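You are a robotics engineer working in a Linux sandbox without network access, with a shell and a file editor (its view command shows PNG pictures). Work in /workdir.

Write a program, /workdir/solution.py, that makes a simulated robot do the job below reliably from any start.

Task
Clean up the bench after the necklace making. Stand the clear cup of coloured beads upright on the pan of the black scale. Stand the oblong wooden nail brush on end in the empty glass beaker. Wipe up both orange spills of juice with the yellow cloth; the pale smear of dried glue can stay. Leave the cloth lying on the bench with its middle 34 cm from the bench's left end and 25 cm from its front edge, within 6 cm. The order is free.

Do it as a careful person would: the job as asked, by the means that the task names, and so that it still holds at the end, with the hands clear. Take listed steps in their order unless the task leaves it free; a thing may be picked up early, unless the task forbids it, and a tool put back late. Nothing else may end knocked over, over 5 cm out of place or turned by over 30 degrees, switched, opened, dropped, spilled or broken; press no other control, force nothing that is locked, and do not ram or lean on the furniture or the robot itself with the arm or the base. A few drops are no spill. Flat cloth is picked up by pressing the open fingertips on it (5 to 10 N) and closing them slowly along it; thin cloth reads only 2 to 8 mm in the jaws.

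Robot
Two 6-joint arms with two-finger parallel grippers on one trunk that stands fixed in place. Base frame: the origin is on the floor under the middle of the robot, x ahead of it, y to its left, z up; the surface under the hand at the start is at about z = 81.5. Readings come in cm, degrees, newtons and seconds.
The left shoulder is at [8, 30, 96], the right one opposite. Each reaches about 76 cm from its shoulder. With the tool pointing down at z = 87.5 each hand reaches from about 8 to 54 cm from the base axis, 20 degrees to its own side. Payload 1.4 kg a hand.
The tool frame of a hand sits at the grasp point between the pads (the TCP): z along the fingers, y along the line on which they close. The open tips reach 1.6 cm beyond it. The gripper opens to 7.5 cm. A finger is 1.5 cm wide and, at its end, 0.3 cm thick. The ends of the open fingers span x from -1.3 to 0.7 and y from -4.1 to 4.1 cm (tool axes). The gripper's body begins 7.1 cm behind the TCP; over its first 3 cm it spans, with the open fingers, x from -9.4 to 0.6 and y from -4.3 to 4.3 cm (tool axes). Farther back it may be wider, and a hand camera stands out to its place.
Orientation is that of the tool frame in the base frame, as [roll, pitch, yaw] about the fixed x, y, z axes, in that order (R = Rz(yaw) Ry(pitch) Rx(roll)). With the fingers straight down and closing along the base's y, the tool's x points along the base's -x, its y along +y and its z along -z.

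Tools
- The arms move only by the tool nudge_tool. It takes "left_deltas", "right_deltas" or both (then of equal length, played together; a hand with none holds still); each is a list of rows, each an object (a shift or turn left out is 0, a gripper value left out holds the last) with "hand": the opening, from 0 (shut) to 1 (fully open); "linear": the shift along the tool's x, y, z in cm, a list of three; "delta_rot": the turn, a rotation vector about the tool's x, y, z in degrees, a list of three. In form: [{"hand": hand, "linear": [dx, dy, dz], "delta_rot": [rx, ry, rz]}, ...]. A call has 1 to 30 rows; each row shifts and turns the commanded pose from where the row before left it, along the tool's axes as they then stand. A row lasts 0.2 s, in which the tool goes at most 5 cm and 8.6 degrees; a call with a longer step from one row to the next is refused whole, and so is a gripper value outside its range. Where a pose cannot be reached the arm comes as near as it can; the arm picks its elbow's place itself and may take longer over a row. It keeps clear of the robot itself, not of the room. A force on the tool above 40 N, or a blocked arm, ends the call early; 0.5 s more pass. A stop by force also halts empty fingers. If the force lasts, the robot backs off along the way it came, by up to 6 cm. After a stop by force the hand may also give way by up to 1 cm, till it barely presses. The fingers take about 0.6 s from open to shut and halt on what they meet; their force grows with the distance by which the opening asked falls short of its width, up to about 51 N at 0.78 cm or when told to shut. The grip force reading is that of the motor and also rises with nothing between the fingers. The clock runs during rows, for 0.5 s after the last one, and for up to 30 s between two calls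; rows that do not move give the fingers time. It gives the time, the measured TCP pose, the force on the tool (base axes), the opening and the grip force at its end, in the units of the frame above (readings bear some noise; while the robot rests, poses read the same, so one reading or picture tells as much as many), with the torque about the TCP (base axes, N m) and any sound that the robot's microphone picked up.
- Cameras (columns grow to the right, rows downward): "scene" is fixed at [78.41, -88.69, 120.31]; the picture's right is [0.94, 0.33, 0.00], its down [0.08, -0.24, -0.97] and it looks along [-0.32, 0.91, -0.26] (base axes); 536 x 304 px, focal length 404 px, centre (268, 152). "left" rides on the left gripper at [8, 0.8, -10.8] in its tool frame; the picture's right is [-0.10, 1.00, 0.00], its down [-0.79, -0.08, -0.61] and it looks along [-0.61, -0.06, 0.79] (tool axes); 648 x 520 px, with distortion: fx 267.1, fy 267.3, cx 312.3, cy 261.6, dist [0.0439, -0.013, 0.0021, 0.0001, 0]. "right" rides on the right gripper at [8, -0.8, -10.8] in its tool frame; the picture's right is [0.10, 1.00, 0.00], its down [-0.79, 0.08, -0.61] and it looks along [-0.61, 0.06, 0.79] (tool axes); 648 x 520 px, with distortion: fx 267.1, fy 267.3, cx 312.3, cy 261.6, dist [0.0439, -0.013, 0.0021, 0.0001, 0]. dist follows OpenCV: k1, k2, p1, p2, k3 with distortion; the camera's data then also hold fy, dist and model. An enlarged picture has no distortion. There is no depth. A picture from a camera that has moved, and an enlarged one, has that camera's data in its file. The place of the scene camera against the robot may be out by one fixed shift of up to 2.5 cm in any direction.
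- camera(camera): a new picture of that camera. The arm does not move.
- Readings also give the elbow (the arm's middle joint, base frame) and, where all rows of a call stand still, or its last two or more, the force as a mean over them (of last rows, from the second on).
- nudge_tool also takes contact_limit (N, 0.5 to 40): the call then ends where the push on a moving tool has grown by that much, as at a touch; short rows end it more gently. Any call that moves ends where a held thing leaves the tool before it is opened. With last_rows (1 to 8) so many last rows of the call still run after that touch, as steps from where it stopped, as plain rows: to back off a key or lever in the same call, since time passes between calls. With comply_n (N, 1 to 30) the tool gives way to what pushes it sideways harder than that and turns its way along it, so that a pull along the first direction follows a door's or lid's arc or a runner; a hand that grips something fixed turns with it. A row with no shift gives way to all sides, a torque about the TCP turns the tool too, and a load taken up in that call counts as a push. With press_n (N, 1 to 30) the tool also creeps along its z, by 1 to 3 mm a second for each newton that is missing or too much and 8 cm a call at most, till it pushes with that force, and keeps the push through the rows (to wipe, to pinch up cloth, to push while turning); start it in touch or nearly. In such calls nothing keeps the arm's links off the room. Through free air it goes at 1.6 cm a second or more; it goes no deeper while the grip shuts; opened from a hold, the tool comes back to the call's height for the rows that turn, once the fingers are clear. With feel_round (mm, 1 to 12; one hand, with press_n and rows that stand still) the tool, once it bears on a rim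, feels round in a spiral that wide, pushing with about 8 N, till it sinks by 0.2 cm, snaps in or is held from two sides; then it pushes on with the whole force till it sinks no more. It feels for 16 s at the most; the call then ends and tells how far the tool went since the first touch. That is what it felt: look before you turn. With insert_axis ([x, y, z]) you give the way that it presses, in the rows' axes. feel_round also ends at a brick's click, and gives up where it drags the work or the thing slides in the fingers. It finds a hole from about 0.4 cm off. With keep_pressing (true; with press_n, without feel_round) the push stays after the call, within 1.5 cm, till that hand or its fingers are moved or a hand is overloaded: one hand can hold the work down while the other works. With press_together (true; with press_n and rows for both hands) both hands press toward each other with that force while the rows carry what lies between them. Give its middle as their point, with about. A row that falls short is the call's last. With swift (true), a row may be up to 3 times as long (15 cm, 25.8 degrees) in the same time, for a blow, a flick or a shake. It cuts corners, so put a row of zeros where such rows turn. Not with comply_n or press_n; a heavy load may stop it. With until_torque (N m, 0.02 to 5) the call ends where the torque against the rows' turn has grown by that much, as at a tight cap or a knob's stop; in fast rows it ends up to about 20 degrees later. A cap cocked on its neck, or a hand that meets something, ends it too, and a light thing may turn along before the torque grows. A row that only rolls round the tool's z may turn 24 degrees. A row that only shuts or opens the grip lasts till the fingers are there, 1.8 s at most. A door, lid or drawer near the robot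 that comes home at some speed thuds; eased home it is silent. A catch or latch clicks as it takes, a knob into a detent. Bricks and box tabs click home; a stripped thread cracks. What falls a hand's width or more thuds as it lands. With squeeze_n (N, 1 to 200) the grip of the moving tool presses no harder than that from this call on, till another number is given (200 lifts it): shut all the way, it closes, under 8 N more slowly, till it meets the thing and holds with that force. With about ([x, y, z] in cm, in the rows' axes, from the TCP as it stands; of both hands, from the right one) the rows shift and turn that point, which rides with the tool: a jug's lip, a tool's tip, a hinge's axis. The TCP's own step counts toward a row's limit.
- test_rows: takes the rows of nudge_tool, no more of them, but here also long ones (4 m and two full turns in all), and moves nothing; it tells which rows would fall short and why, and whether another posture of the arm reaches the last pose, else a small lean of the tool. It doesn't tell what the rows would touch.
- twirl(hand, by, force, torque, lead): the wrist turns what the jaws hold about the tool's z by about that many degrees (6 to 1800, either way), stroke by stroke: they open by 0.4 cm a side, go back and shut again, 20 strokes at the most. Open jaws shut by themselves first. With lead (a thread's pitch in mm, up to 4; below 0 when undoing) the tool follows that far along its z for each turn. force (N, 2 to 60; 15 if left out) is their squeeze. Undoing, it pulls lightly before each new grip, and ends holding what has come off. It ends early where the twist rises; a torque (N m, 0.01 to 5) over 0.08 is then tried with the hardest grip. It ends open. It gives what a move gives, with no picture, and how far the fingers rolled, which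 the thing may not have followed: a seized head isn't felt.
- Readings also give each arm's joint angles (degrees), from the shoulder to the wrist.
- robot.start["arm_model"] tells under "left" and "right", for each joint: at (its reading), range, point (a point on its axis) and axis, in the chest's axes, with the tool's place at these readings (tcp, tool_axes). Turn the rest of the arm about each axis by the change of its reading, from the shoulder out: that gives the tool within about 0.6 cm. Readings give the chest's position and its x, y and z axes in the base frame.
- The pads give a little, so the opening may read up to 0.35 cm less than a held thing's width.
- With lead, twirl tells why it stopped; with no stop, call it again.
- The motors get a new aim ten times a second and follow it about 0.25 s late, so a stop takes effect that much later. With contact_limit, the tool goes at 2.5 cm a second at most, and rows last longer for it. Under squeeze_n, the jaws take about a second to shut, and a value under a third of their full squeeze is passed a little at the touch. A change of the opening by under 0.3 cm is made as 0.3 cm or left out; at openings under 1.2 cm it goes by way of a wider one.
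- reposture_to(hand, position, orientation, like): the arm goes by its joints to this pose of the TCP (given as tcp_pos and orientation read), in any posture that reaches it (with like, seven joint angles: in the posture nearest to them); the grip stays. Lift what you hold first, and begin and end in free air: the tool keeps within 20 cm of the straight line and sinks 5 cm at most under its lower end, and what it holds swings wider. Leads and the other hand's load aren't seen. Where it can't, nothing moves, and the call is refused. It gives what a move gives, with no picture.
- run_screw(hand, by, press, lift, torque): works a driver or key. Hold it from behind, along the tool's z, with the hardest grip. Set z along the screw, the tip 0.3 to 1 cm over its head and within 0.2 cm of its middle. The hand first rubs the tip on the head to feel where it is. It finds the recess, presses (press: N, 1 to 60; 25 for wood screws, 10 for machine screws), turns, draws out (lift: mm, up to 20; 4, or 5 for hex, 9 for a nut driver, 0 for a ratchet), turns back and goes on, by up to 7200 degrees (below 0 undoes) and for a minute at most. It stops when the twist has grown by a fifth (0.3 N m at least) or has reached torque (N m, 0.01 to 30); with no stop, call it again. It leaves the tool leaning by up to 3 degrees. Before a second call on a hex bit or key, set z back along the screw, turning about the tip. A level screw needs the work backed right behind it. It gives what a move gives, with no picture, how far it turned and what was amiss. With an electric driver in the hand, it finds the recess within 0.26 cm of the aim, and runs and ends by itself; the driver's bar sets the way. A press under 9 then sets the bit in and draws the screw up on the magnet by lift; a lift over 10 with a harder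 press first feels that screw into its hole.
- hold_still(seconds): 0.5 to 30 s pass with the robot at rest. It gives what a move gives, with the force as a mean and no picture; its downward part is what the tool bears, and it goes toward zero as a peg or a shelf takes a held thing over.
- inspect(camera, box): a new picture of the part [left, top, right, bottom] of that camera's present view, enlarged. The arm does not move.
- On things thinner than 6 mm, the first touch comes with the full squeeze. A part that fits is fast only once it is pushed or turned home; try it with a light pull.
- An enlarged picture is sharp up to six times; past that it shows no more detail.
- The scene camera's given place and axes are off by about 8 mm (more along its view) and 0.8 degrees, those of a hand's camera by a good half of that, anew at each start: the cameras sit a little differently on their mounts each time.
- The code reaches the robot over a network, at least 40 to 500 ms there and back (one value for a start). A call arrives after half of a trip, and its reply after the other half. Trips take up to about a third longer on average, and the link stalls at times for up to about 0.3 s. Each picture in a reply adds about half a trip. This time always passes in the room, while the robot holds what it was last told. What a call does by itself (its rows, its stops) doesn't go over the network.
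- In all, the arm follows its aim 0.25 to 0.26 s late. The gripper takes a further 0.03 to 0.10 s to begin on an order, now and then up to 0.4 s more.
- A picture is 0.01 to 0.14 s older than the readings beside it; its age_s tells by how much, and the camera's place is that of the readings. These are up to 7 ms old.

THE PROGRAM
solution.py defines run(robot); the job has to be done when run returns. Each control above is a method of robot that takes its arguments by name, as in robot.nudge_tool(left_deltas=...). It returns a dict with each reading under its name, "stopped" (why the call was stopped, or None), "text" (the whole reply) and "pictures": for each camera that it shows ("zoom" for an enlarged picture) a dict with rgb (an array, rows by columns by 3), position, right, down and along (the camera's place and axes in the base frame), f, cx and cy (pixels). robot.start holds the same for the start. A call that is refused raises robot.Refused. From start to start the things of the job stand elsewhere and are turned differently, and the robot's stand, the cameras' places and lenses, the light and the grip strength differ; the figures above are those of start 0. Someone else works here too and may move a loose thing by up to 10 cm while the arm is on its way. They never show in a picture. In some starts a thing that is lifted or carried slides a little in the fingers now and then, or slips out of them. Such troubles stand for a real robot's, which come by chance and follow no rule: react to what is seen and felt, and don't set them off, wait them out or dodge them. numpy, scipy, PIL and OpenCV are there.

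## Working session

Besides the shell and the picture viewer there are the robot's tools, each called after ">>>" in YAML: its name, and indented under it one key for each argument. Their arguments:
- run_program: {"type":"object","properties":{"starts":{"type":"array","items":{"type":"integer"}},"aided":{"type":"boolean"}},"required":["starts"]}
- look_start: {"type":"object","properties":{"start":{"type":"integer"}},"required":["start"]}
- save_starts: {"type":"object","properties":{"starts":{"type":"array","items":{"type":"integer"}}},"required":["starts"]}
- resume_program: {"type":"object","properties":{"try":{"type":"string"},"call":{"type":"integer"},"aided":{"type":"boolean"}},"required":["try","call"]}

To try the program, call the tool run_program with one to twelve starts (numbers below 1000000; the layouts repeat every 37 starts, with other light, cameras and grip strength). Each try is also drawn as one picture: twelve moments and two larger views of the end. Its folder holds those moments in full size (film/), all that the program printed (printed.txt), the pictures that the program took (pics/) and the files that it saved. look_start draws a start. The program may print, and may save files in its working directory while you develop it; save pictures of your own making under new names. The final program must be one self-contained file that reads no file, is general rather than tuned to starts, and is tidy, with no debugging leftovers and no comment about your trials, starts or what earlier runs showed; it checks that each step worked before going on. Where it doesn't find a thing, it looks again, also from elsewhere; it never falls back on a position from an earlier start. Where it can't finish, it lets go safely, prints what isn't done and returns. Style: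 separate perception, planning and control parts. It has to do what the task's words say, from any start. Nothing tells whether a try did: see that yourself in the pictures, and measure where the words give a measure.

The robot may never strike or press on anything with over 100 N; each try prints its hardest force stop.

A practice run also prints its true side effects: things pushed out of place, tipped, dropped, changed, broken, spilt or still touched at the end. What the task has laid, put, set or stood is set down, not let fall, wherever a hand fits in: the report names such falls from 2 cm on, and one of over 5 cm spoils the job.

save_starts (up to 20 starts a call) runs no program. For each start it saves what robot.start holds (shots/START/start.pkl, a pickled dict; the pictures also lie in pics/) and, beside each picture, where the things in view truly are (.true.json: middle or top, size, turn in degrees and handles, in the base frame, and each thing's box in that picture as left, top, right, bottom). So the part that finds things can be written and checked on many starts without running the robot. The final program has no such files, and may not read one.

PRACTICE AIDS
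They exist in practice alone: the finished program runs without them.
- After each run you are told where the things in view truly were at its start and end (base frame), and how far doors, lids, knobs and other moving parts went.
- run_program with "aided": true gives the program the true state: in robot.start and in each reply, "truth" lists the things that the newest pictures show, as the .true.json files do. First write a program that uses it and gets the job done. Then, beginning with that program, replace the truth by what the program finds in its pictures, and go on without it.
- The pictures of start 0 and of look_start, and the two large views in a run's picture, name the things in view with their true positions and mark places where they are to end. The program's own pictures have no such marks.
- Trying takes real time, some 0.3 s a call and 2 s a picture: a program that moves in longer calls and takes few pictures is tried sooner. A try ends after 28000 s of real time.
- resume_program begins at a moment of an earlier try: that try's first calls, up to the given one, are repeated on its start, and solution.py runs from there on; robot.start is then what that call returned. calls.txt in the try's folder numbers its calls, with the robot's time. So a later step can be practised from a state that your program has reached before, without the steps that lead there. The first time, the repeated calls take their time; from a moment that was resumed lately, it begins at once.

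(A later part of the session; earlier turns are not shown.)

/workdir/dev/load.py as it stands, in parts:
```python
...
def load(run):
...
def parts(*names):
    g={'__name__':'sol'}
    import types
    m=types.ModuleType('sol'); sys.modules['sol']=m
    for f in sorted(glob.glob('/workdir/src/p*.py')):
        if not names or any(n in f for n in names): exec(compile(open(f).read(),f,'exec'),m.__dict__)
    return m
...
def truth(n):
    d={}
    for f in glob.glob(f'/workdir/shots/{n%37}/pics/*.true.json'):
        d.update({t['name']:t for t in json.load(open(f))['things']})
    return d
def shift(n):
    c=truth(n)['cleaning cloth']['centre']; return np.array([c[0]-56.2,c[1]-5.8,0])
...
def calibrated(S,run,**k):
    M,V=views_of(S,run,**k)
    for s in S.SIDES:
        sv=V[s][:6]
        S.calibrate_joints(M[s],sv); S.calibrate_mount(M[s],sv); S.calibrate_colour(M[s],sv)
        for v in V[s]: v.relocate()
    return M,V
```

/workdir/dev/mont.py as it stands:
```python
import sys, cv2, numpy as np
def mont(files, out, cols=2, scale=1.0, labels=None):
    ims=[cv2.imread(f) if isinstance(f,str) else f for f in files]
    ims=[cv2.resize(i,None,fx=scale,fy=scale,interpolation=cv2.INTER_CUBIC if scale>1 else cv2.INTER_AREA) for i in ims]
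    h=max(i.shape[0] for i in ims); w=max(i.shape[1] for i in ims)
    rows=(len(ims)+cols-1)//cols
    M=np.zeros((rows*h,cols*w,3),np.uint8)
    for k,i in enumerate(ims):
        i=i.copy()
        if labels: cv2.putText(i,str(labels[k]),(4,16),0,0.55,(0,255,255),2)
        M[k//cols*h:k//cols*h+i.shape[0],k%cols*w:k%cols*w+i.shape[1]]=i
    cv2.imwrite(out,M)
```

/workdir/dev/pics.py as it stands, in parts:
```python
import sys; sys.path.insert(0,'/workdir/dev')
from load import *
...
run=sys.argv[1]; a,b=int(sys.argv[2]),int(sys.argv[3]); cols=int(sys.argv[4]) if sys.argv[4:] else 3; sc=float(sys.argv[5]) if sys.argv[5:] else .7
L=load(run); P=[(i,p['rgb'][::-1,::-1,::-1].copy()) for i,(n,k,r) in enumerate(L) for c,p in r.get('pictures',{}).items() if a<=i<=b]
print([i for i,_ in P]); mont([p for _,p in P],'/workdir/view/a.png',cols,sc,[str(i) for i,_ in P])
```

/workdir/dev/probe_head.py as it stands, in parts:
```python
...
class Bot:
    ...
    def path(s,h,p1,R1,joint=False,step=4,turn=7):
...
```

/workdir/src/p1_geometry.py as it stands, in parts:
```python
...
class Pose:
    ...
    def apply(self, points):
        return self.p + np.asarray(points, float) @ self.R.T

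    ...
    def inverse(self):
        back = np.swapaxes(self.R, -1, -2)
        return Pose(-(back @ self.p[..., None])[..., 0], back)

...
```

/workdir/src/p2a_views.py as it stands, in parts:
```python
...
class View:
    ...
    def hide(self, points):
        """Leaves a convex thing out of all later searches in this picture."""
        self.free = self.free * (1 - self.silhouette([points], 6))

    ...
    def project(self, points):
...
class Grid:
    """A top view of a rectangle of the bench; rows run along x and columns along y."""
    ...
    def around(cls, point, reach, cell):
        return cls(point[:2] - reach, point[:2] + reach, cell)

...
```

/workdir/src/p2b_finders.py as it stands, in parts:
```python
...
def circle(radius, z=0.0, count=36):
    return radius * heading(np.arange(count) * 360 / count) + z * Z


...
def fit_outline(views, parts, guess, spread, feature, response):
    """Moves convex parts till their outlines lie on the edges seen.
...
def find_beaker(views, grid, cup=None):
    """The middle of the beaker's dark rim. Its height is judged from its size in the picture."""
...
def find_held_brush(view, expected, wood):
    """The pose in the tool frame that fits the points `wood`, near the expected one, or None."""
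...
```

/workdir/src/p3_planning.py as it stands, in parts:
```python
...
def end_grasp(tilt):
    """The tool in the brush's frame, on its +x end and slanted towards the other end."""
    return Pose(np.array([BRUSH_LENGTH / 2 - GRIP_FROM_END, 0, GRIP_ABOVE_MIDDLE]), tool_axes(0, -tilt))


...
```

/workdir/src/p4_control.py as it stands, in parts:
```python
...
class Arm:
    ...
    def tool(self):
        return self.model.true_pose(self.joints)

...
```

>>> run_program:
  starts: [32,4,27,23]

```text
start 32: the program ran to its end; ended at 508 s after 301 calls; force stops 0; side effects: none; picture: runs/015_start32/film.png
truly, at the start (base frame, cm): bead cup middle [39.1, -23.3, 85.8], turned 86.0 degrees; kitchen scale pan top [61.8, -38.0, 83.3], turned -90.0 degrees; nail brush middle [42.4, 11.8, 83.2], turned -37.0 degrees; lab beaker middle [31.6, -21.2, 86.2], turned -48.0 degrees; cleaning cloth middle [56.2, -9.2, 81.6], its own corners [[43.9, 3.4, 81.6], [43.5, -20.5, 81.7], [67.7, -21.2, 81.6], [68.1, 2.7, 81.6]], 100% lying open; long workbench top [56.0, -60.0, 81.5], turned -90.0 degrees; kitchen scale middle [60.0, -38.0, 82.4], turned -90.0 degrees; kitchen scale tare button middle [51.4, -43.5, 83.4], slid to -0.0 (shut 0.0, open 0.2); plywood offcut middle [52.0, -49.0, 81.8], turned -40.0 degrees; rubber stamp middle [53.0, 15.0, 85.4], turned -90.0 degrees; index card middle [32.0, 12.0, 81.6], turned -90.0 degrees; plywood offcut middle [73.0, -27.0, 81.8], turned -110.0 degrees; battery charger middle [66.0, -60.0, 82.9], turned -90.0 degrees; ink pad middle [70.0, 11.0, 82.3], turned -90.0 degrees; charger switch middle [69.5, -62.7, 84.6], turned to -12.0 degrees (shut -12.0, open 12.0)
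truly, at the end (base frame, cm): bead cup middle [60.6, -37.5, 87.6], turned 54.0 degrees; kitchen scale pan top [61.8, -38.0, 83.3], turned -90.0 degrees; nail brush middle [38.7, -10.6, 83.2], turned -110.0 degrees; lab beaker middle [31.6, -21.2, 86.2], turned -48.0 degrees; cleaning cloth middle [56.2, -9.2, 81.6], its own corners [[43.9, 3.4, 81.6], [43.5, -20.5, 81.7], [67.7, -21.2, 81.6], [68.1, 2.7, 81.6]], 100% lying open; long workbench top [56.0, -60.0, 81.5], turned -90.0 degrees; kitchen scale tare button middle [51.4, -43.5, 83.4], slid to -0.0 (shut 0.0, open 0.2); plywood offcut middle [52.0, -49.0, 81.8], turned -40.0 degrees; kitchen scale middle [60.0, -38.0, 82.4], turned -90.0 degrees
truly, parts that move: kitchen scale tare button slides from 0 (shut) to 2 (open) mm: -0 at the start, -0 to -0 on the way, -0 at the end; charger switch turns from -12 (shut) to 12 (open) degrees: -12 at the start, -12 to -12 on the way, -12 at the end; left spring contact slides from 0 (shut) to 4 (open) mm: -0 at the start, -0 to -0 on the way, -0 at the end; right spring contact slides from 0 (shut) to 4 (open) mm: -0 at the start, -0 to -0 on the way, -0 at the end; test key slides from 0 (shut) to 2 (open) mm: -0 at the start, -0 to -0 on the way, -0 at the end; tester spring contact slides from 0 (shut) to 4 (open) mm: -0 at the start, -0 to -0 on the way, -0 at the end

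start 4: the program ran to its end; ended at 432 s after 264 calls; force stops 0; side effects: none; picture: runs/015_start4/film.png
truly, at the start (base frame, cm): bead cup middle [40.3, -17.8, 85.8], turned 155.0 degrees; kitchen scale pan top [61.8, -23.0, 83.3], turned -90.0 degrees; nail brush middle [47.2, 31.1, 83.2], turned -90.0 degrees; lab beaker middle [23.3, -12.3, 86.2], turned 15.0 degrees; cleaning cloth middle [56.2, 5.8, 81.6], its own corners [[43.9, 18.4, 81.6], [43.5, -5.5, 81.7], [67.7, -6.2, 81.6], [68.1, 17.7, 81.6]], 100% lying open; long workbench top [56.0, -45.0, 81.5], turned -90.0 degrees; index card middle [32.0, 27.0, 81.6], turned -90.0 degrees; kitchen scale tare button middle [51.4, -28.5, 83.4], slid to -0.0 (shut 0.0, open 0.2); rubber stamp middle [53.0, 30.0, 85.4], turned -90.0 degrees; plywood offcut middle [52.0, -34.0, 81.8], turned -40.0 degrees; kitchen scale middle [60.0, -23.0, 82.4], turned -90.0 degrees; ink pad middle [70.0, 26.0, 82.3], turned -90.0 degrees; battery charger middle [66.0, -45.0, 82.9], turned -90.0 degrees; charger switch middle [69.5, -47.7, 84.6], turned to -12.0 degrees (shut -12.0, open 12.0); battery tester middle [57.0, -60.0, 82.9], turned -98.0 degrees; test key middle [59.2, -60.3, 84.4], slid to -0.0 (shut 0.0, open 0.2)
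truly, at the end (base frame, cm): bead cup middle [61.0, -22.8, 87.6], turned 109.0 degrees; kitchen scale pan top [61.8, -23.0, 83.3], turned -90.0 degrees; lab beaker middle [23.3, -12.3, 86.2], turned 15.0 degrees; cleaning cloth middle [56.2, 5.8, 81.6], its own corners [[43.9, 18.4, 81.6], [43.5, -5.5, 81.7], [67.7, -6.2, 81.6], [68.1, 17.7, 81.6]], 100% lying open; long workbench top [56.0, -45.0, 81.5], turned -90.0 degrees; index card middle [32.0, 27.0, 81.6], turned -90.0 degrees; plywood offcut middle [52.0, -34.0, 81.8], turned -40.0 degrees; battery tester middle [57.0, -60.0, 82.9], turned -98.0 degrees; rubber stamp middle [53.0, 30.0, 85.4], turned -90.0 degrees; kitchen scale tare button middle [51.4, -28.5, 83.4], slid to -0.0 (shut 0.0, open 0.2); test key middle [59.2, -60.3, 84.4], slid to -0.0 (shut 0.0, open 0.2); rechargeable battery middle [56.0, -70.2, 82.6], turned 0.0 degrees
truly, parts that move: kitchen scale tare button slides from 0 (shut) to 2 (open) mm: -0 at the start, -0 to -0 on the way, -0 at the end; charger switch turns from -12 (shut) to 12 (open) degrees: -12 at the start, -12 to -12 on the way, -12 at the end; test key slides from 0 (shut) to 2 (open) mm: -0 at the start, -0 to -0 on the way, -0 at the end; left spring contact slides from 0 (shut) to 4 (open) mm: -0 at the start, -0 to -0 on the way, -0 at the end; right spring contact slides from 0 (shut) to 4 (open) mm: -0 at the start, -0 to -0 on the way, -0 at the end; tester spring contact slides from 0 (shut) to 4 (open) mm: -0 at the start, -0 to -0 on the way, -0 at the end; tools drawer slides from 0 (shut) to 350 (open) mm: 0 at the start, 0 to 0 on the way, 0 at the end

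start 27: the program ran to its end; ended at 609 s after 338 calls; force stops 0; side effects: none; picture: runs/015_start27/film.png
truly, at the start (base frame, cm): bead cup middle [36.2, -23.3, 85.8], turned 164.0 degrees; kitchen scale pan top [61.8, -23.0, 83.3], turned -90.0 degrees; nail brush middle [45.9, 26.6, 83.2], turned -54.0 degrees; lab beaker middle [27.4, -12.0, 86.2], turned 129.0 degrees; cleaning cloth middle [56.2, 5.8, 81.6], its own corners [[43.9, 18.4, 81.6], [43.5, -5.5, 81.7], [67.7, -6.2, 81.6], [68.1, 17.7, 81.6]], 100% lying open; long workbench top [56.0, -45.0, 81.5], turned -90.0 degrees; kitchen scale tare button middle [51.4, -28.5, 83.4], slid to -0.0 (shut 0.0, open 0.2); plywood offcut middle [52.0, -34.0, 81.8], turned -40.0 degrees; index card middle [32.0, 27.0, 81.6], turned -90.0 degrees; kitchen scale middle [60.0, -23.0, 82.4], turned -90.0 degrees; rubber stamp middle [53.0, 30.0, 85.4], turned -90.0 degrees; right spring contact middle [61.1, -46.8, 84.1], slid to -0.0 (shut 0.0, open 0.4); battery charger middle [66.0, -45.0, 82.9], turned -90.0 degrees; ink pad middle [70.0, 26.0, 82.3], turned -90.0 degrees; plywood offcut middle [73.0, -12.0, 81.8], turned -110.0 degrees; battery tester middle [57.0, -60.0, 82.9], turned -98.0 degrees
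truly, at the end (base frame, cm): bead cup middle [60.5, -23.1, 87.6], turned 134.0 degrees; kitchen scale pan top [61.8, -23.0, 83.3], turned -90.0 degrees; nail brush middle [41.1, 29.9, 83.2], turned -62.0 degrees; lab beaker middle [27.4, -12.0, 86.2], turned 129.0 degrees; cleaning cloth middle [56.2, 5.8, 81.6], its own corners [[43.9, 18.4, 81.6], [43.5, -5.5, 81.7], [67.7, -6.2, 81.6], [68.1, 17.7, 81.6]], 100% lying open; long workbench top [56.0, -45.0, 81.5], turned -90.0 degrees; index card middle [32.0, 27.0, 81.6], turned -90.0 degrees; tester spring contact middle [52.1, -59.3, 84.1], slid to -0.0 (shut 0.0, open 0.4); plywood offcut middle [52.0, -34.0, 81.8], turned -40.0 degrees; battery tester middle [57.0, -60.0, 82.9], turned -98.0 degrees; rubber stamp middle [53.0, 30.0, 85.4], turned -90.0 degrees; kitchen scale tare button middle [51.4, -28.5, 83.4], slid to -0.0 (shut 0.0, open 0.2); test key middle [59.2, -60.3, 84.4], slid to -0.0 (shut 0.0, open 0.2); rechargeable battery middle [56.0, -70.2, 82.6], turned 0.0 degrees
truly, parts that move: kitchen scale tare button slides from 0 (shut) to 2 (open) mm: -0 at the start, -0 to -0 on the way, -0 at the end; right spring contact slides from 0 (shut) to 4 (open) mm: -0 at the start, -0 to -0 on the way, -0 at the end; test key slides from 0 (shut) to 2 (open) mm: -0 at the start, -0 to -0 on the way, -0 at the end; left spring contact slides from 0 (shut) to 4 (open) mm: -0 at the start, -0 to -0 on the way, -0 at the end; charger switch turns from -12 (shut) to 12 (open) degrees: -12 at the start, -12 to -12 on the way, -12 at the end; tester spring contact slides from 0 (shut) to 4 (open) mm: -0 at the start, -0 to -0 on the way, -0 at the end

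start 23: the program ran to its end; ended at 298 s after 186 calls; force stops 0; side effects: none; picture: runs/015_start23/film.png
truly, at the start (base frame, cm): bead cup middle [41.1, 1.8, 85.8], turned -106.0 degrees; kitchen scale pan top [66.8, 2.0, 83.3], turned -90.0 degrees; nail brush middle [45.2, 51.7, 83.2], turned 53.0 degrees; lab beaker middle [30.7, 15.0, 86.2], turned 98.0 degrees; cleaning cloth middle [61.2, 30.8, 81.6], its own corners [[48.9, 43.4, 81.6], [48.5, 19.5, 81.7], [72.7, 18.8, 81.6], [73.1, 42.7, 81.6]], 100% lying open; index card middle [37.0, 52.0, 81.6], turned -90.0 degrees; battery tester middle [62.0, -35.0, 82.9], turned -98.0 degrees; plywood offcut middle [57.0, -9.0, 81.8], turned -40.0 degrees; battery tray middle [61.0, -49.0, 82.4], turned -90.0 degrees; rubber stamp middle [58.0, 55.0, 85.4], turned -90.0 degrees; kitchen scale tare button middle [56.4, -3.5, 83.4], slid to -0.0 (shut 0.0, open 0.2); rechargeable battery middle [61.0, -53.2, 82.6], turned 0.0 degrees; tools drawer middle [41.2, 33.0, 55.4], slid to 0.0 (shut 0.0, open 35.0); battery charger middle [71.0, -20.0, 82.9], turned -90.0 degrees; kitchen scale middle [65.0, 2.0, 82.4], turned -90.0 degrees; failed print middle [66.0, -58.0, 82.3], turned -90.0 degrees
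truly, at the end (base frame, cm): bead cup middle [64.1, 1.5, 87.6], turned -140.0 degrees; kitchen scale pan top [66.8, 2.0, 83.3], turned -90.0 degrees; nail brush middle [31.0, 14.9, 86.5], turned 131.0 degrees; lab beaker middle [30.7, 15.0, 86.2], turned 98.0 degrees; cleaning cloth middle [61.2, 30.8, 81.6], its own corners [[48.9, 43.4, 81.6], [48.5, 19.5, 81.7], [72.7, 18.8, 81.6], [73.1, 42.7, 81.6]], 100% lying open; long workbench top [61.0, -20.0, 81.5], turned -90.0 degrees; index card middle [37.0, 52.0, 81.6], turned -90.0 degrees; rubber stamp middle [58.0, 55.0, 85.4], turned -90.0 degrees; cross screwdriver middle [55.0, -68.0, 83.0], turned -84.0 degrees; rechargeable battery middle [61.0, -53.2, 82.6], turned 0.0 degrees; rechargeable battery middle [61.0, -49.2, 82.6], turned 0.0 degrees; battery tray middle [61.0, -49.0, 82.4], turned -90.0 degrees
truly, parts that move: kitchen scale tare button slides from 0 (shut) to 2 (open) mm: -0 at the start, -0 to -0 on the way, -0 at the end; tools drawer slides from 0 (shut) to 350 (open) mm: 0 at the start, 0 to 0 on the way, 0 at the end; right spring contact slides from 0 (shut) to 4 (open) mm: -0 at the start, -0 to -0 on the way, -0 at the end; tester spring contact slides from 0 (shut) to 4 (open) mm: -0 at the start, -0 to -0 on the way, -0 at the end; test key slides from 0 (shut) to 2 (open) mm: -0 at the start, -0 to -0 on the way, -0 at the end; charger switch turns from -12 (shut) to 12 (open) degrees: -12 at the start, -12 to -12 on the way, -12 at the end; left spring contact slides from 0 (shut) to 4 (open) mm: -0 at the start, -0 to -0 on the way, -0 at the end
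```

```bash
cd /workdir; cat > dev/o.sh <<'EOF'
#!/bin/bash
# o.sh RUN [grep-v pattern]
tail -n +3 /workdir/runs/$1/out.txt | sed 's/array//g; s/np.float64//g' | grep -v -E "${2:-ZZZZ}" | cut -c1-170
EOF
chmod +x dev/o.sh; dev/o.sh 015_start32 ' 12$'; echo; dev/o.sh 015_start4 ' 12$'
```

```text
[28 42s] spills [(([34.3 ,  0.17, 81.5 ]), 18), (([ 34.07, -12.84,  81.5 ]), 18)] corner [20.2 25.4 81.5]
[28 42s] survey: in beaker False brush (([42.66, 11.86, 83.2 ]), 143, ([0., 0., 1.])) stamp [53.2 15.4 81.5]
[31 50s] cup [ 39.37 -23.32  81.5 ] 1
[34 53s] cup [ 39.3 -23.5  81.5] 1
[39 63s] cup grip 0.44 16.7
[43 73s] held cup [ 60.87 -38.24  84.79] [ 61.09 -37.87  84.79] 0.44
[44 76s] down [ 60.89 -38.24  83.35] [3.7, -1.6, 3.6]
[47 80s] cup [ 60.92 -37.93  83.3 ] 1
[52 93s] brush [42.66 12.01 83.2 ] 1
[54 95s] brush [45.54 16.85 83.2 ] 1
[55 98s] Planning anew: the brush has moved.
[58 102s] brush [45.7  17.22 83.2 ] 1
[61 106s] brush [45.62 16.98 83.2 ] 1
[65 112s] brush grip 3.51 51.9
[70 126s] down [38.27 -6.42 83.59] [2.6, -1.9, 3.2]
[73 131s] brush [38.6  -5.98 83.2 ] 1
[77 140s] brush [38.47 -6.07 83.2 ] 1
[80 144s] brush [38.3 -6.1 83.2] 1
[82 148s] brush grip 3.51 52.2
[84 150s] held brush 3.51 (([3.28, 0.04, 1.48]), ([-0.03,  3.44, -0.25]))
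[84 150s] insertion -63 0.0 1.5
[84 150s] Looking again: no free route for the arm.
[87 158s] down [38.48 -6.7  83.91] [0.8, 0.0, 3.4]
[120 208s] survey: in beaker False brush (([38.47, -6.91, 83.2 ]), 64, ([0., 0., 1.])) stamp [53.2 15.4 81.5]
[124 219s] brush [38.46 -6.86 83.2 ] 1
[128 224s] brush [38.67 -6.65 83.2 ] 1
[131 229s] brush grip 3.51 51.5
[133 231s] held brush 3.51 (([3.12, 0.01, 1.67]), ([-0.01,  4.56, -0.42]))
[133 231s] insertion -63 0.0 1.5
[133 231s] Looking again: no free route for the arm.
[136 238s] down [38.85 -7.24 83.94] [-2.7, 2.0, 4.3]
[167 284s] survey: in beaker False brush (([38.79, -7.52, 83.2 ]), 67, ([0., 0., 1.])) stamp [53.2 15.4 81.5]
[171 295s] brush [38.62 -7.64 83.2 ] 1
[173 298s] brush [38.69 -7.64 83.2 ] 1
[175 301s] brush grip 3.51 51.9
[177 303s] held brush 3.51 (([ 2.9 , -0.05,  1.48]), ([-0.01,  6.91,  0.15]))
[177 303s] insertion -64 0.0 1.5
[177 303s] Looking again: no free route for the arm.
[180 311s] down [38.91 -8.3  84.19] [-0.8, 0.0, 2.8]
[209 355s] survey: in beaker False brush (([38.61, -8.48, 83.2 ]), 66, ([0., 0., 1.])) stamp [53.2 15.4 81.5]
[213 365s] brush [38.68 -8.87 83.2 ] 1
[215 368s] brush [38.66 -8.87 83.2 ] 1
[218 373s] brush grip 3.51 52.2
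[220 375s] held brush 3.51 (([ 2.93, -0.02,  1.4 ]), ([-0.01,  7.26, -0.43]))
[220 375s] insertion -63 0.0 1.42
[220 375s] Looking again: no free route for the arm.
[223 382s] down [39.   -9.63 84.25] [0.6, 1.0, 4.3]
[254 430s] survey: in beaker False brush (([ 38.64, -10.28,  83.2 ]), 66, ([0., 0., 1.])) stamp [53.2 15.4 81.5]
[258 440s] brush [ 38.91 -10.2   83.2 ] 1
[261 444s] brush [ 38.9  -10.21  83.2 ] 1
[265 451s] brush grip 3.51 51.4
[267 453s] held brush 3.51 (([3.17, 0.01, 1.43]), ([-0.08, -4.69,  0.63]))
[267 453s] insertion -63 0.0 1.5
[267 453s] Looking again: no free route for the arm.
[270 461s] down [ 38.93 -10.67  84.46] [-1.3, 1.5, 4.7]
[301 508s] survey: in beaker False brush (([ 39.11, -10.44,  83.2 ]), 72, ([0., 0., 1.])) stamp [53.2 15.4 81.5]
[301 508s] Not done: the brush is not in the beaker.
[301 508s] real 761 cpu 42

[28 43s] spills [(([48.5 , 33.56, 81.5 ]), 18), (([34.48,  2.31, 81.5 ]), 18), (([34.15, 15.1 , 81.5 ]), 18), (([48.84, 27.19, 81.5 ]), 7)] corner [20.2 40.2 81.5]
[28 43s] survey: in beaker False brush None stamp [53.5 30.1 81.5]
[32 54s] cup [ 40.99 -17.97  81.5 ] 1
[36 59s] cup [ 40.94 -17.98  81.5 ] 1
[39 67s] cup grip 0.46 17.6
[45 79s] held cup [ 61.11 -23.73  84.77] [ 62.63 -23.19  84.77] 0.48
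[46 81s] down [ 61.29 -23.85  83.15] [11.9, 0.5, 1.9]
[49 86s] cup [ 61.88 -23.29  83.3 ] 1
[49 86s] Looking again: the brush was not found.
[78 130s] survey: in beaker False brush (([47.37, 30.98, 83.2 ]), 89, ([0., 0., 1.])) stamp [53.5 29.8 81.5]
[82 138s] brush [47.13 31.31 83.2 ] 1
[85 142s] brush [47.18 31.53 83.2 ] 1
[88 148s] brush grip 3.5 52.6
[90 150s] held brush 3.5 (([ 3.34, -0.03,  1.86]), ([-0.34, -8.29, -0.23]))
[90 150s] insertion -82 0.0 1.5
[93 160s] held brush 3.5 (([ 3.33, -0.09,  1.82]), ([-0.03,  5.28,  0.33]))
[93 160s] beaker not seen 1
[93 160s] Looking again: the beaker is out of sight.
[100 179s] down [47.34 31.71 83.51] [0.7, 0.1, 0.7]
[131 226s] survey: in beaker False brush (([47.81, 31.7 , 83.2 ]), 85, ([0., 0., 1.])) stamp [52.9 30.1 81.5]
[135 237s] brush [46.97 31.28 83.2 ] 1
[138 241s] brush [46.9  31.27 83.2 ] 1
[141 246s] brush grip 3.5 52.9
[143 248s] held brush 3.5 (([3.18, 0.01, 2.  ]), ([-0.3 , -7.61, -1.06]))
[143 248s] insertion -82 0.0 1.5
[146 257s] held brush 3.49 (([ 2.12, -0.07,  4.39]), ([-0.08, -6.92,  0.71]))
[146 257s] beaker [ 23.53 -12.47  91.78] 1
[150 263s] held brush 3.49 (([ 2.2 , -0.1 ,  4.12]), ([-0.1 , -4.01, -0.25]))
[150 263s] rim share 0.88978064 46
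[159 275s] brush down [ 0.01 -0.    0.8 ] [ 23.5  -12.25  89.34]
[188 320s] survey: in beaker False brush None stamp [53.5 30.1 81.5]
[188 320s] Looking again: the brush was not found.
[214 359s] survey: in beaker False brush None stamp [53.5 30.1 81.5]
[214 359s] Looking again: the brush was not found.
[240 396s] survey: in beaker False brush None stamp [ 24.1 -10.1  81.5]
[240 396s] Looking again: the brush was not found.
[264 432s] survey: in beaker False brush None stamp [53.5 30.1 81.5]
[264 432s] Not done: the brush is not in the beaker.
[264 432s] real 635 cpu 41
```

```bash
cd /workdir; dev/o.sh 015_start27 ' 12$'; echo; dev/o.sh 015_start23 ' 12$'
```

```text
[28 43s] spills [(([34.23,  1.93, 81.5 ]), 19), (([34.17, 15.11, 81.5 ]), 18)] corner [20.2 40.6 81.5]
[28 43s] survey: in beaker False brush (([46.31, 26.31, 83.2 ]), 127, ([0., 0., 1.])) stamp [52.9 30.7 81.5]
[31 51s] cup [ 36.33 -23.65  81.5 ] 1
[34 55s] cup [ 36.33 -23.6   81.5 ] 1
[36 61s] cup grip 0.41 17.2
[42 74s] held cup [ 60.8  -23.76  84.66] [ 61.09 -23.26  84.66] 0.41
[43 76s] down [ 60.9  -23.75  83.43] [10.5, 0.6, 3.7]
[46 82s] cup [ 60.81 -23.53  83.3 ] 1
[51 94s] brush [46.07 26.65 83.2 ] 1
[54 98s] brush [46.05 26.66 83.2 ] 1
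[57 103s] brush grip 3.54 53.0
[59 109s] down [46.   26.1  83.11] [0.7, -0.5, 4.0]
[62 115s] brush [46.   26.47 83.2 ] 1
[65 124s] brush [45.89 26.74 83.2 ] 1
[68 127s] brush [45.84 26.65 83.2 ] 1
[73 135s] brush grip 3.51 52.9
[75 137s] held brush 3.51 (([ 2.94, -0.01,  2.17]), ([-0.18, -4.25,  0.24]))
[75 137s] insertion -70 0.0 1.5
[78 147s] held brush 3.51 (([ 3.04, -0.01,  2.29]), ([-0.06,  1.36, -0.02]))
[78 147s] beaker not seen 1
[78 147s] Looking again: the beaker is out of sight.
[82 160s] down [46.24 26.35 83.39] [0.1, -0.3, 2.6]
[115 210s] survey: in beaker False brush (([46.57, 25.92, 83.2 ]), 114, ([0., 0., 1.])) stamp [53.5 30.1 81.5]
[119 220s] brush [46.3 26.3 83.2] 1
[122 223s] brush not seen 1
[122 223s] Looking again: the brush is out of sight.
[151 265s] survey: in beaker False brush (([40.66, 28.96, 83.2 ]), 115, ([0., 0., 1.])) stamp [53.2 30.1 81.5]
[154 273s] brush [40.22 29.23 83.2 ] 1
[156 276s] brush [40.14 29.35 83.2 ] 1
[160 282s] brush grip 3.51 53.1
[162 284s] held brush 3.51 (([ 2.88, -0.05,  2.19]), ([-0.05, -4.95,  0.48]))
[162 284s] insertion -70 0.0 1.5
[165 293s] held brush 3.51 (([ 2.89, -0.04,  2.29]), ([-0.07,  1.22, -0.15]))
[165 293s] beaker not seen 1
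[165 293s] Looking again: the beaker is out of sight.
[168 305s] down [40.3  29.18 83.35] [-4.2, -3.2, 4.5]
[197 350s] survey: in beaker False brush (([40.44, 28.36, 83.2 ]), 116, ([0., 0., 1.])) stamp [52.6 30.7 81.5]
[201 359s] brush [40.5  29.26 83.2 ] 1
[203 362s] brush [40.45 29.4  83.2 ] 1
[205 366s] brush grip 3.54 53.1
[207 368s] held brush 3.54 (([ 2.75, -0.02,  2.18]), ([-0.03, -5.68, -0.35]))
[207 368s] insertion -70 0.0 1.5
[210 378s] held brush 3.51 (([ 2.76, -0.06,  3.  ]), ([ 0.14, -4.24,  0.88]))
[210 378s] beaker not seen 1
[210 378s] Looking again: the beaker is out of sight.
[215 392s] down [40.97 29.64 83.49] [-0.6, 0.8, 1.0]
[246 439s] survey: in beaker False brush (([41.33, 29.12, 83.2 ]), 118, ([0., 0., 1.])) stamp [53.5 30.1 81.5]
[250 449s] brush [40.99 29.59 83.2 ] 1
[252 452s] brush [40.92 29.73 83.2 ] 1
[254 456s] brush grip 3.51 53.3
[256 458s] held brush 3.51 (([2.79, 0.01, 2.33]), ([-0.03, -5.85, -0.48]))
[256 458s] insertion -71 0.0 1.5
[259 467s] held brush 3.51 (([ 2.83, -0.09,  2.54]), ([0.02, 1.2 , 0.75]))
[259 467s] beaker not seen 1
[259 467s] Looking again: the beaker is out of sight.
[262 479s] down [41.14 29.76 83.37] [-0.4, -1.0, 2.7]
[293 525s] survey: in beaker False brush (([41.48, 29.52, 83.2 ]), 119, ([0., 0., 1.])) stamp [53.2 30.1 81.5]
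[297 534s] brush [41.   29.89 83.2 ] 1
[299 537s] brush [40.97 30.03 83.2 ] 1
[301 541s] brush grip 3.51 53.4
[303 543s] held brush 3.51 (([2.96, 0.04, 2.18]), ([-0.06, -4.73, -0.57]))
[303 543s] insertion -70 0.0 1.5
[306 553s] held brush 3.51 (([ 2.99, -0.03,  2.34]), ([0.07, 0.15, 0.57]))
[306 553s] beaker not seen 1
[306 553s] Looking again: the beaker is out of sight.
[309 565s] down [41.21 29.99 83.38] [0.2, -1.4, 5.0]
[338 609s] survey: in beaker False brush (([40.05, 31.71, 83.2 ]), 118, ([0., 0., 1.])) stamp [52.6 30.7 81.5]
[338 609s] Not done: the brush is not in the beaker.
[338 609s] real 944 cpu 55

[28 40s] spills [(([39.04, 40.23, 81.5 ]), 20), (([39.04, 27.12, 81.5 ]), 18)] corner [25.  65.4 81.5]
[28 40s] survey: in beaker False brush (([46.2 , 53.43, 83.2 ]), 53, ([0., 0., 1.])) stamp None
[31 51s] cup [41.87  1.74 81.5 ] 1
[34 54s] cup [41.8   2.05 81.5 ] 1
[36 60s] cup grip 0.61 36.5
[39 69s] held cup [66.32  2.34 85.01] [66.19  2.55 85.01] 0.61
[40 71s] down [66.94  1.99 83.55] [6.0, -3.5, 2.2]
[43 76s] cup [65.24  1.98 83.3 ] 1
[43 76s] Looking again: the beaker was not found.
[73 120s] survey: in beaker False brush (([45.14, 51.83, 83.2 ]), 51, ([0., 0., 1.])) stamp [35.5 37.3 81.5]
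[77 130s] brush [44.89 52.11 83.2 ] 1
[82 137s] brush [44.74 52.19 83.2 ] 1
[87 144s] brush grip 3.53 50.9
[89 151s] down [45.96 49.99 83.09] [1.2, 0.9, 3.9]
[92 156s] brush [45.97 49.96 83.2 ] 1
[96 166s] brush [46.1  50.02 83.2 ] 1
[99 169s] brush [46.1  50.03 83.2 ] 1
[101 173s] brush grip 3.53 51.3
[103 175s] held brush 3.53 (([2.88, 0.1 , 2.07]), ([-0.54, -7.7 , -0.5 ]))
[103 175s] insertion -46 0.0 1.49
[104 178s] Looking again: the left arm stopped: stopped in row 7 (left hand): the held thing left the tool; the commanded pose is now the measured one.
[134 218s] survey: in beaker False brush (([46.33, 41.05, 83.2 ]), 95, ([0., 0., 1.])) stamp [57.4 55.  81.5]
[138 228s] brush [46.2  40.68 83.2 ] 1
[141 232s] brush [46.27 40.62 83.2 ] 1
[144 237s] brush grip 3.51 51.4
[146 239s] held brush 3.51 (([3.01, 0.1 , 2.01]), ([-0.5 , -8.33, -0.44]))
[146 239s] insertion -46 0.0 1.49
[148 246s] held brush 3.49 (([2.85, 0.06, 2.44]), ([-0.  , -1.42,  1.23]))
[148 246s] beaker [31.05 15.77 91.31] 1
[151 249s] held brush 3.49 (([2.87, 0.05, 2.36]), ([ 0.05, -0.79, -0.1 ]))
[151 249s] rim share 1.0 28
[156 256s] brush down [ 0.01  0.01 -0.11] [31.   15.83 87.84]
[186 298s] survey: in beaker True brush None stamp [57.4 55.  81.5]
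[186 298s] real 449 cpu 28
```

View /workdir/runs/015_start4/film.png

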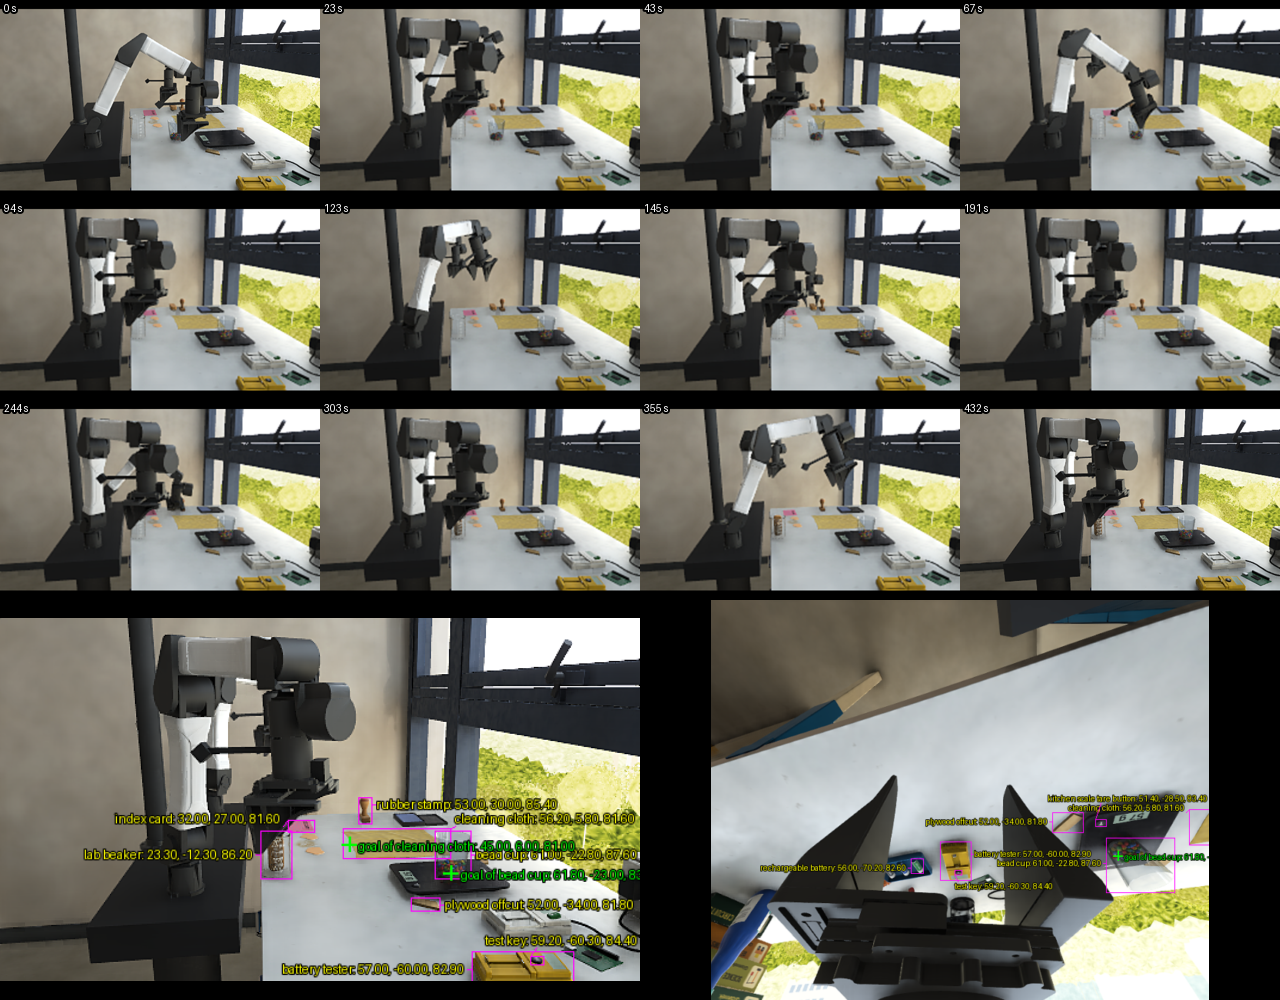

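```bash
cd /workdir; cat dev/pics.py; cat > dev/pm.py <<'EOF'
"""pm.py cols scale RUN:call ... -> view/a.png"""
import sys; sys.path.insert(0,'/workdir/dev')
from load import *
cols,sc=int(sys.argv[1]),float(sys.argv[2]); ims=[]; C={}
for a in sys.argv[3:]:
    run,cs=a.split(':')
    if run not in C: C[run]=load(run)
    for c in cs.split(','):
        for p in C[run][int(c)][2]['pictures'].values():
            im=cv2.resize(np.ascontiguousarray(p['rgb'][::-1,::-1,::-1]),None,fx=sc,fy=sc,interpolation=cv2.INTER_AREA)
            cv2.putText(im,f'{run[4:]}:{c}',(4,14),0,.5,(0,0,255),1); ims.append(im)
while len(ims)%cols: ims.append(np.zeros_like(ims[0]))
cv2.imwrite('/workdir/view/a.png',np.vstack([np.hstack(ims[i:i+cols]) for i in range(0,len(ims),cols)]))
EOF
python dev/pm.py 3 0.75 015_start4:93,146,150 015_start27:78 015_start23:148,151
```

```text
import sys; sys.path.insert(0,'/workdir/dev')
from load import *
from mont import mont
# pics.py run first last cols scale
run=sys.argv[1]; a,b=int(sys.argv[2]),int(sys.argv[3]); cols=int(sys.argv[4]) if sys.argv[4:] else 3; sc=float(sys.argv[5]) if sys.argv[5:] else .7
L=load(run); P=[(i,p['rgb'][::-1,::-1,::-1].copy()) for i,(n,k,r) in enumerate(L) for c,p in r.get('pictures',{}).items() if a<=i<=b]
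print([i for i,_ in P]); mont([p for _,p in P],'/workdir/view/a.png',cols,sc,[str(i) for i,_ in P])
```

View /workdir/view/a.png

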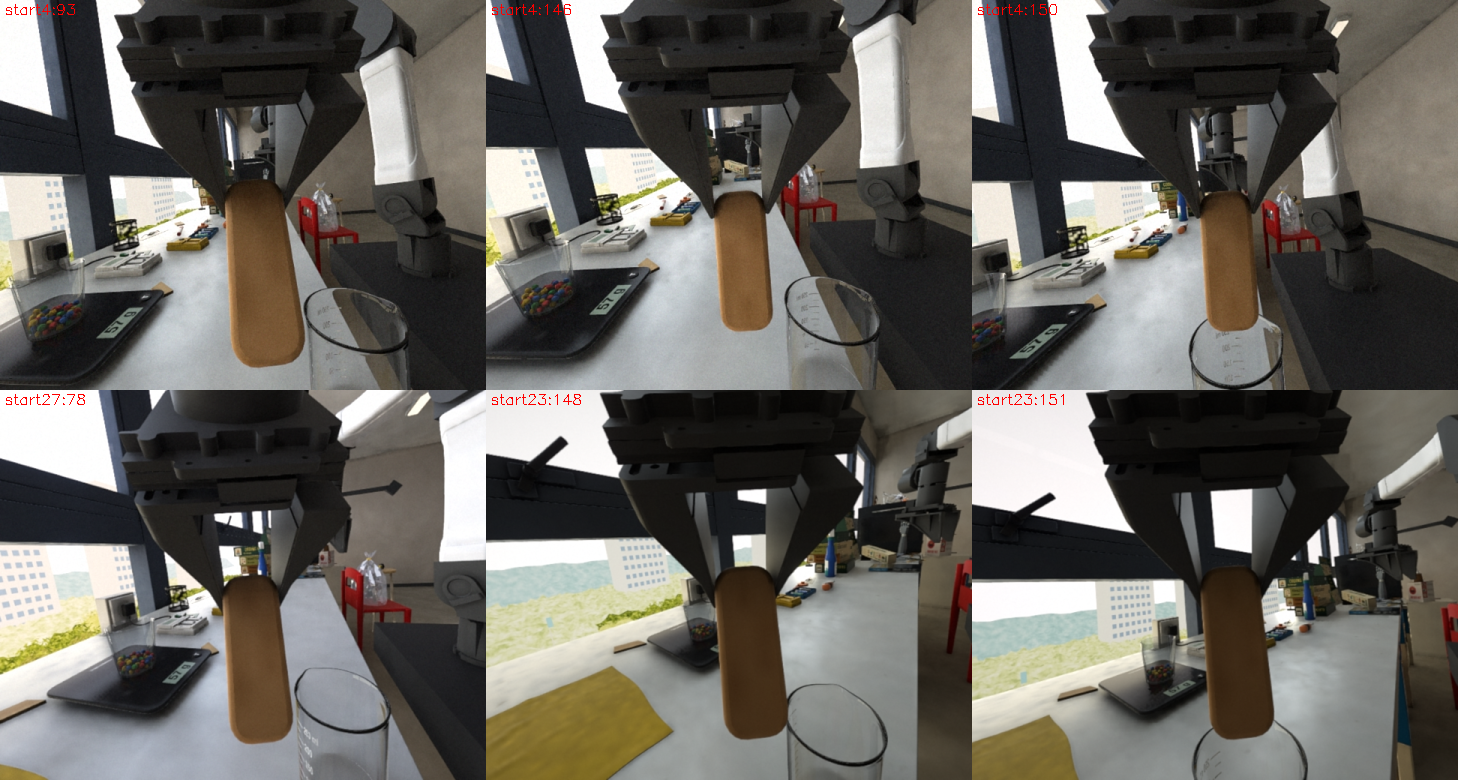

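```bash
cd /workdir; cat > dev/dbg3.py <<'EOF'
import sys,warnings; sys.path.insert(0,'/workdir/dev'); warnings.simplefilter('ignore')
from load import *
S=parts(); S.print=lambda *a:None
ims=[]
for run,n,cs in (('015_start4',4,(93,146,150)),('015_start27',27,(78,)),('015_start23',23,(148,151))):
    M,V=calibrated(S,run); t=truth(n)['lab beaker']; b=np.array(t['centre']); b[2]=90.9
    print(run,t,M['left'].offset,M['left'].camera_shift)
    for v in V['left']:
        if v.call in cs:
            held=S.find_held_brush(v,S.end_grasp(20.).inverse(),S.BRUSH_WOOD); v.hide(v.tool.apply(held.apply(S.BRUSH_BODY)))
            r=S.fit_outline([v],lambda x:[x+S.BEAKER_RIM],b,np.array([1,1,.25]),S.log_value,S.dark_line)
            r2=S.fit_outline([v],lambda x:[x+S.BEAKER_RIM],r[0],np.array([1,1,1]),S.log_value,S.dark_line)
            r3=S.fit_outline([v],lambda x:[x+S.BEAKER_RIM],r2[0],np.array([1,1,1]),S.log_value,S.dark_line)
            print(v.call,v.joints,v.camera.p,r[0]-b,np.round(r[1:],2),r3[0]-b,np.round(r3[1:],2),S.find_beaker([v],S.Grid.around(b,16,.2)))
            im=v.rgb[...,::-1].copy()
            for p in v.project(b+S.BEAKER_RIM): cv2.circle(im,tuple(p.astype(int)),1,(0,0,255),-1)
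            for p in v.project(r3[0]+S.BEAKER_RIM): cv2.circle(im,tuple(p.astype(int)),1,(0,255,0),-1)
            sh=shift(n)
            for p in v.project(np.array([(20+sh[0],y,81.5) for y in range(-120,40,3)])): cv2.circle(im,tuple(p.astype(int)),1,(255,0,0),-1)
            ims.append(im[::-1,::-1][200:,200:].copy())
cv2.imwrite('/workdir/view/a.png',np.vstack([np.hstack(ims[:3]),np.hstack(ims[3:])]))
EOF
python dev/dbg3.py
```

```text
015_start4 {'name': 'lab beaker', 'centre': [23.3, -12.3, 86.2], 'size': [7.5, 7.1, 9.5], 'yaw': 15.0, 'tilt': 0, 'foot_top_z': [81.5, 91.0]} [-0.27  0.    0.    0.88 -0.47 -2.73] [-0.38  0.02  0.37]
93 [ 53.6   9.9  97.3  25.3  69.5 -16.5] [ 28.96   3.17 102.11] [ 0.28 -0.08  0.93] [0.57 0.88] [0.33 0.05 1.04] [0.59 0.88] None
146 [ 55.7  17.   83.1  40.6  73.8 -18.2] [ 29.04   2.36 104.33] [ 0.23 -0.16  0.9 ] [0.62 1.  ] [ 0.26 -0.09  0.97] [0.67 1.  ] [ 23.53 -12.47  91.78]
150 [ 63.3   2.9 102.2  25.2  76.   -9.8] [ 22.29   2.41 103.58] [ 0.12 -0.31  0.81] [0.8  0.64] [ 0.11 -0.23  0.89] [0.84 0.64] [ 23.42 -12.6   91.71]
015_start27 {'name': 'lab beaker', 'centre': [27.4, -12.0, 86.2], 'size': [7.5, 7.1, 9.5], 'yaw': 129.0, 'tilt': 0, 'foot_top_z': [81.5, 91.0]} [-0.72  0.    0.   -1.22 -1.91 -2.46] [-0.3  -0.15 -0.34]
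78 [ 51.9  15.5  88.4  34.2  79.  -11.6] [ 29.22   4.23 103.6 ] [0.13 0.42 1.38] [0.83 0.89] [0.19 0.62 1.56] [0.83 0.88] None
015_start23 {'name': 'lab beaker', 'centre': [30.7, 15.0, 86.2], 'size': [7.5, 7.1, 9.5], 'yaw': 98.0, 'tilt': 0, 'foot_top_z': [81.5, 91.0], 'box': [-27, -9, 65, 153]} [-0.47  0.    0.    2.12  0.89 -0.75] [-0.38  0.38  0.71]
148 [ 10.5 -19.  116.4  44.4  66.9 -27.3] [ 27.    29.96 104.73] [0.35 0.77 0.42] [0.91 0.84] [0.34 0.81 0.46] [0.88 0.84] [31.05 15.78 91.32]
151 [ 19.8 -37.  135.1  27.5  67.8 -15. ] [ 22.81  25.97 101.24] [0.48 0.26 0.08] [1.   0.35] [0.48 0.26 0.08] [1.   0.35] None
```

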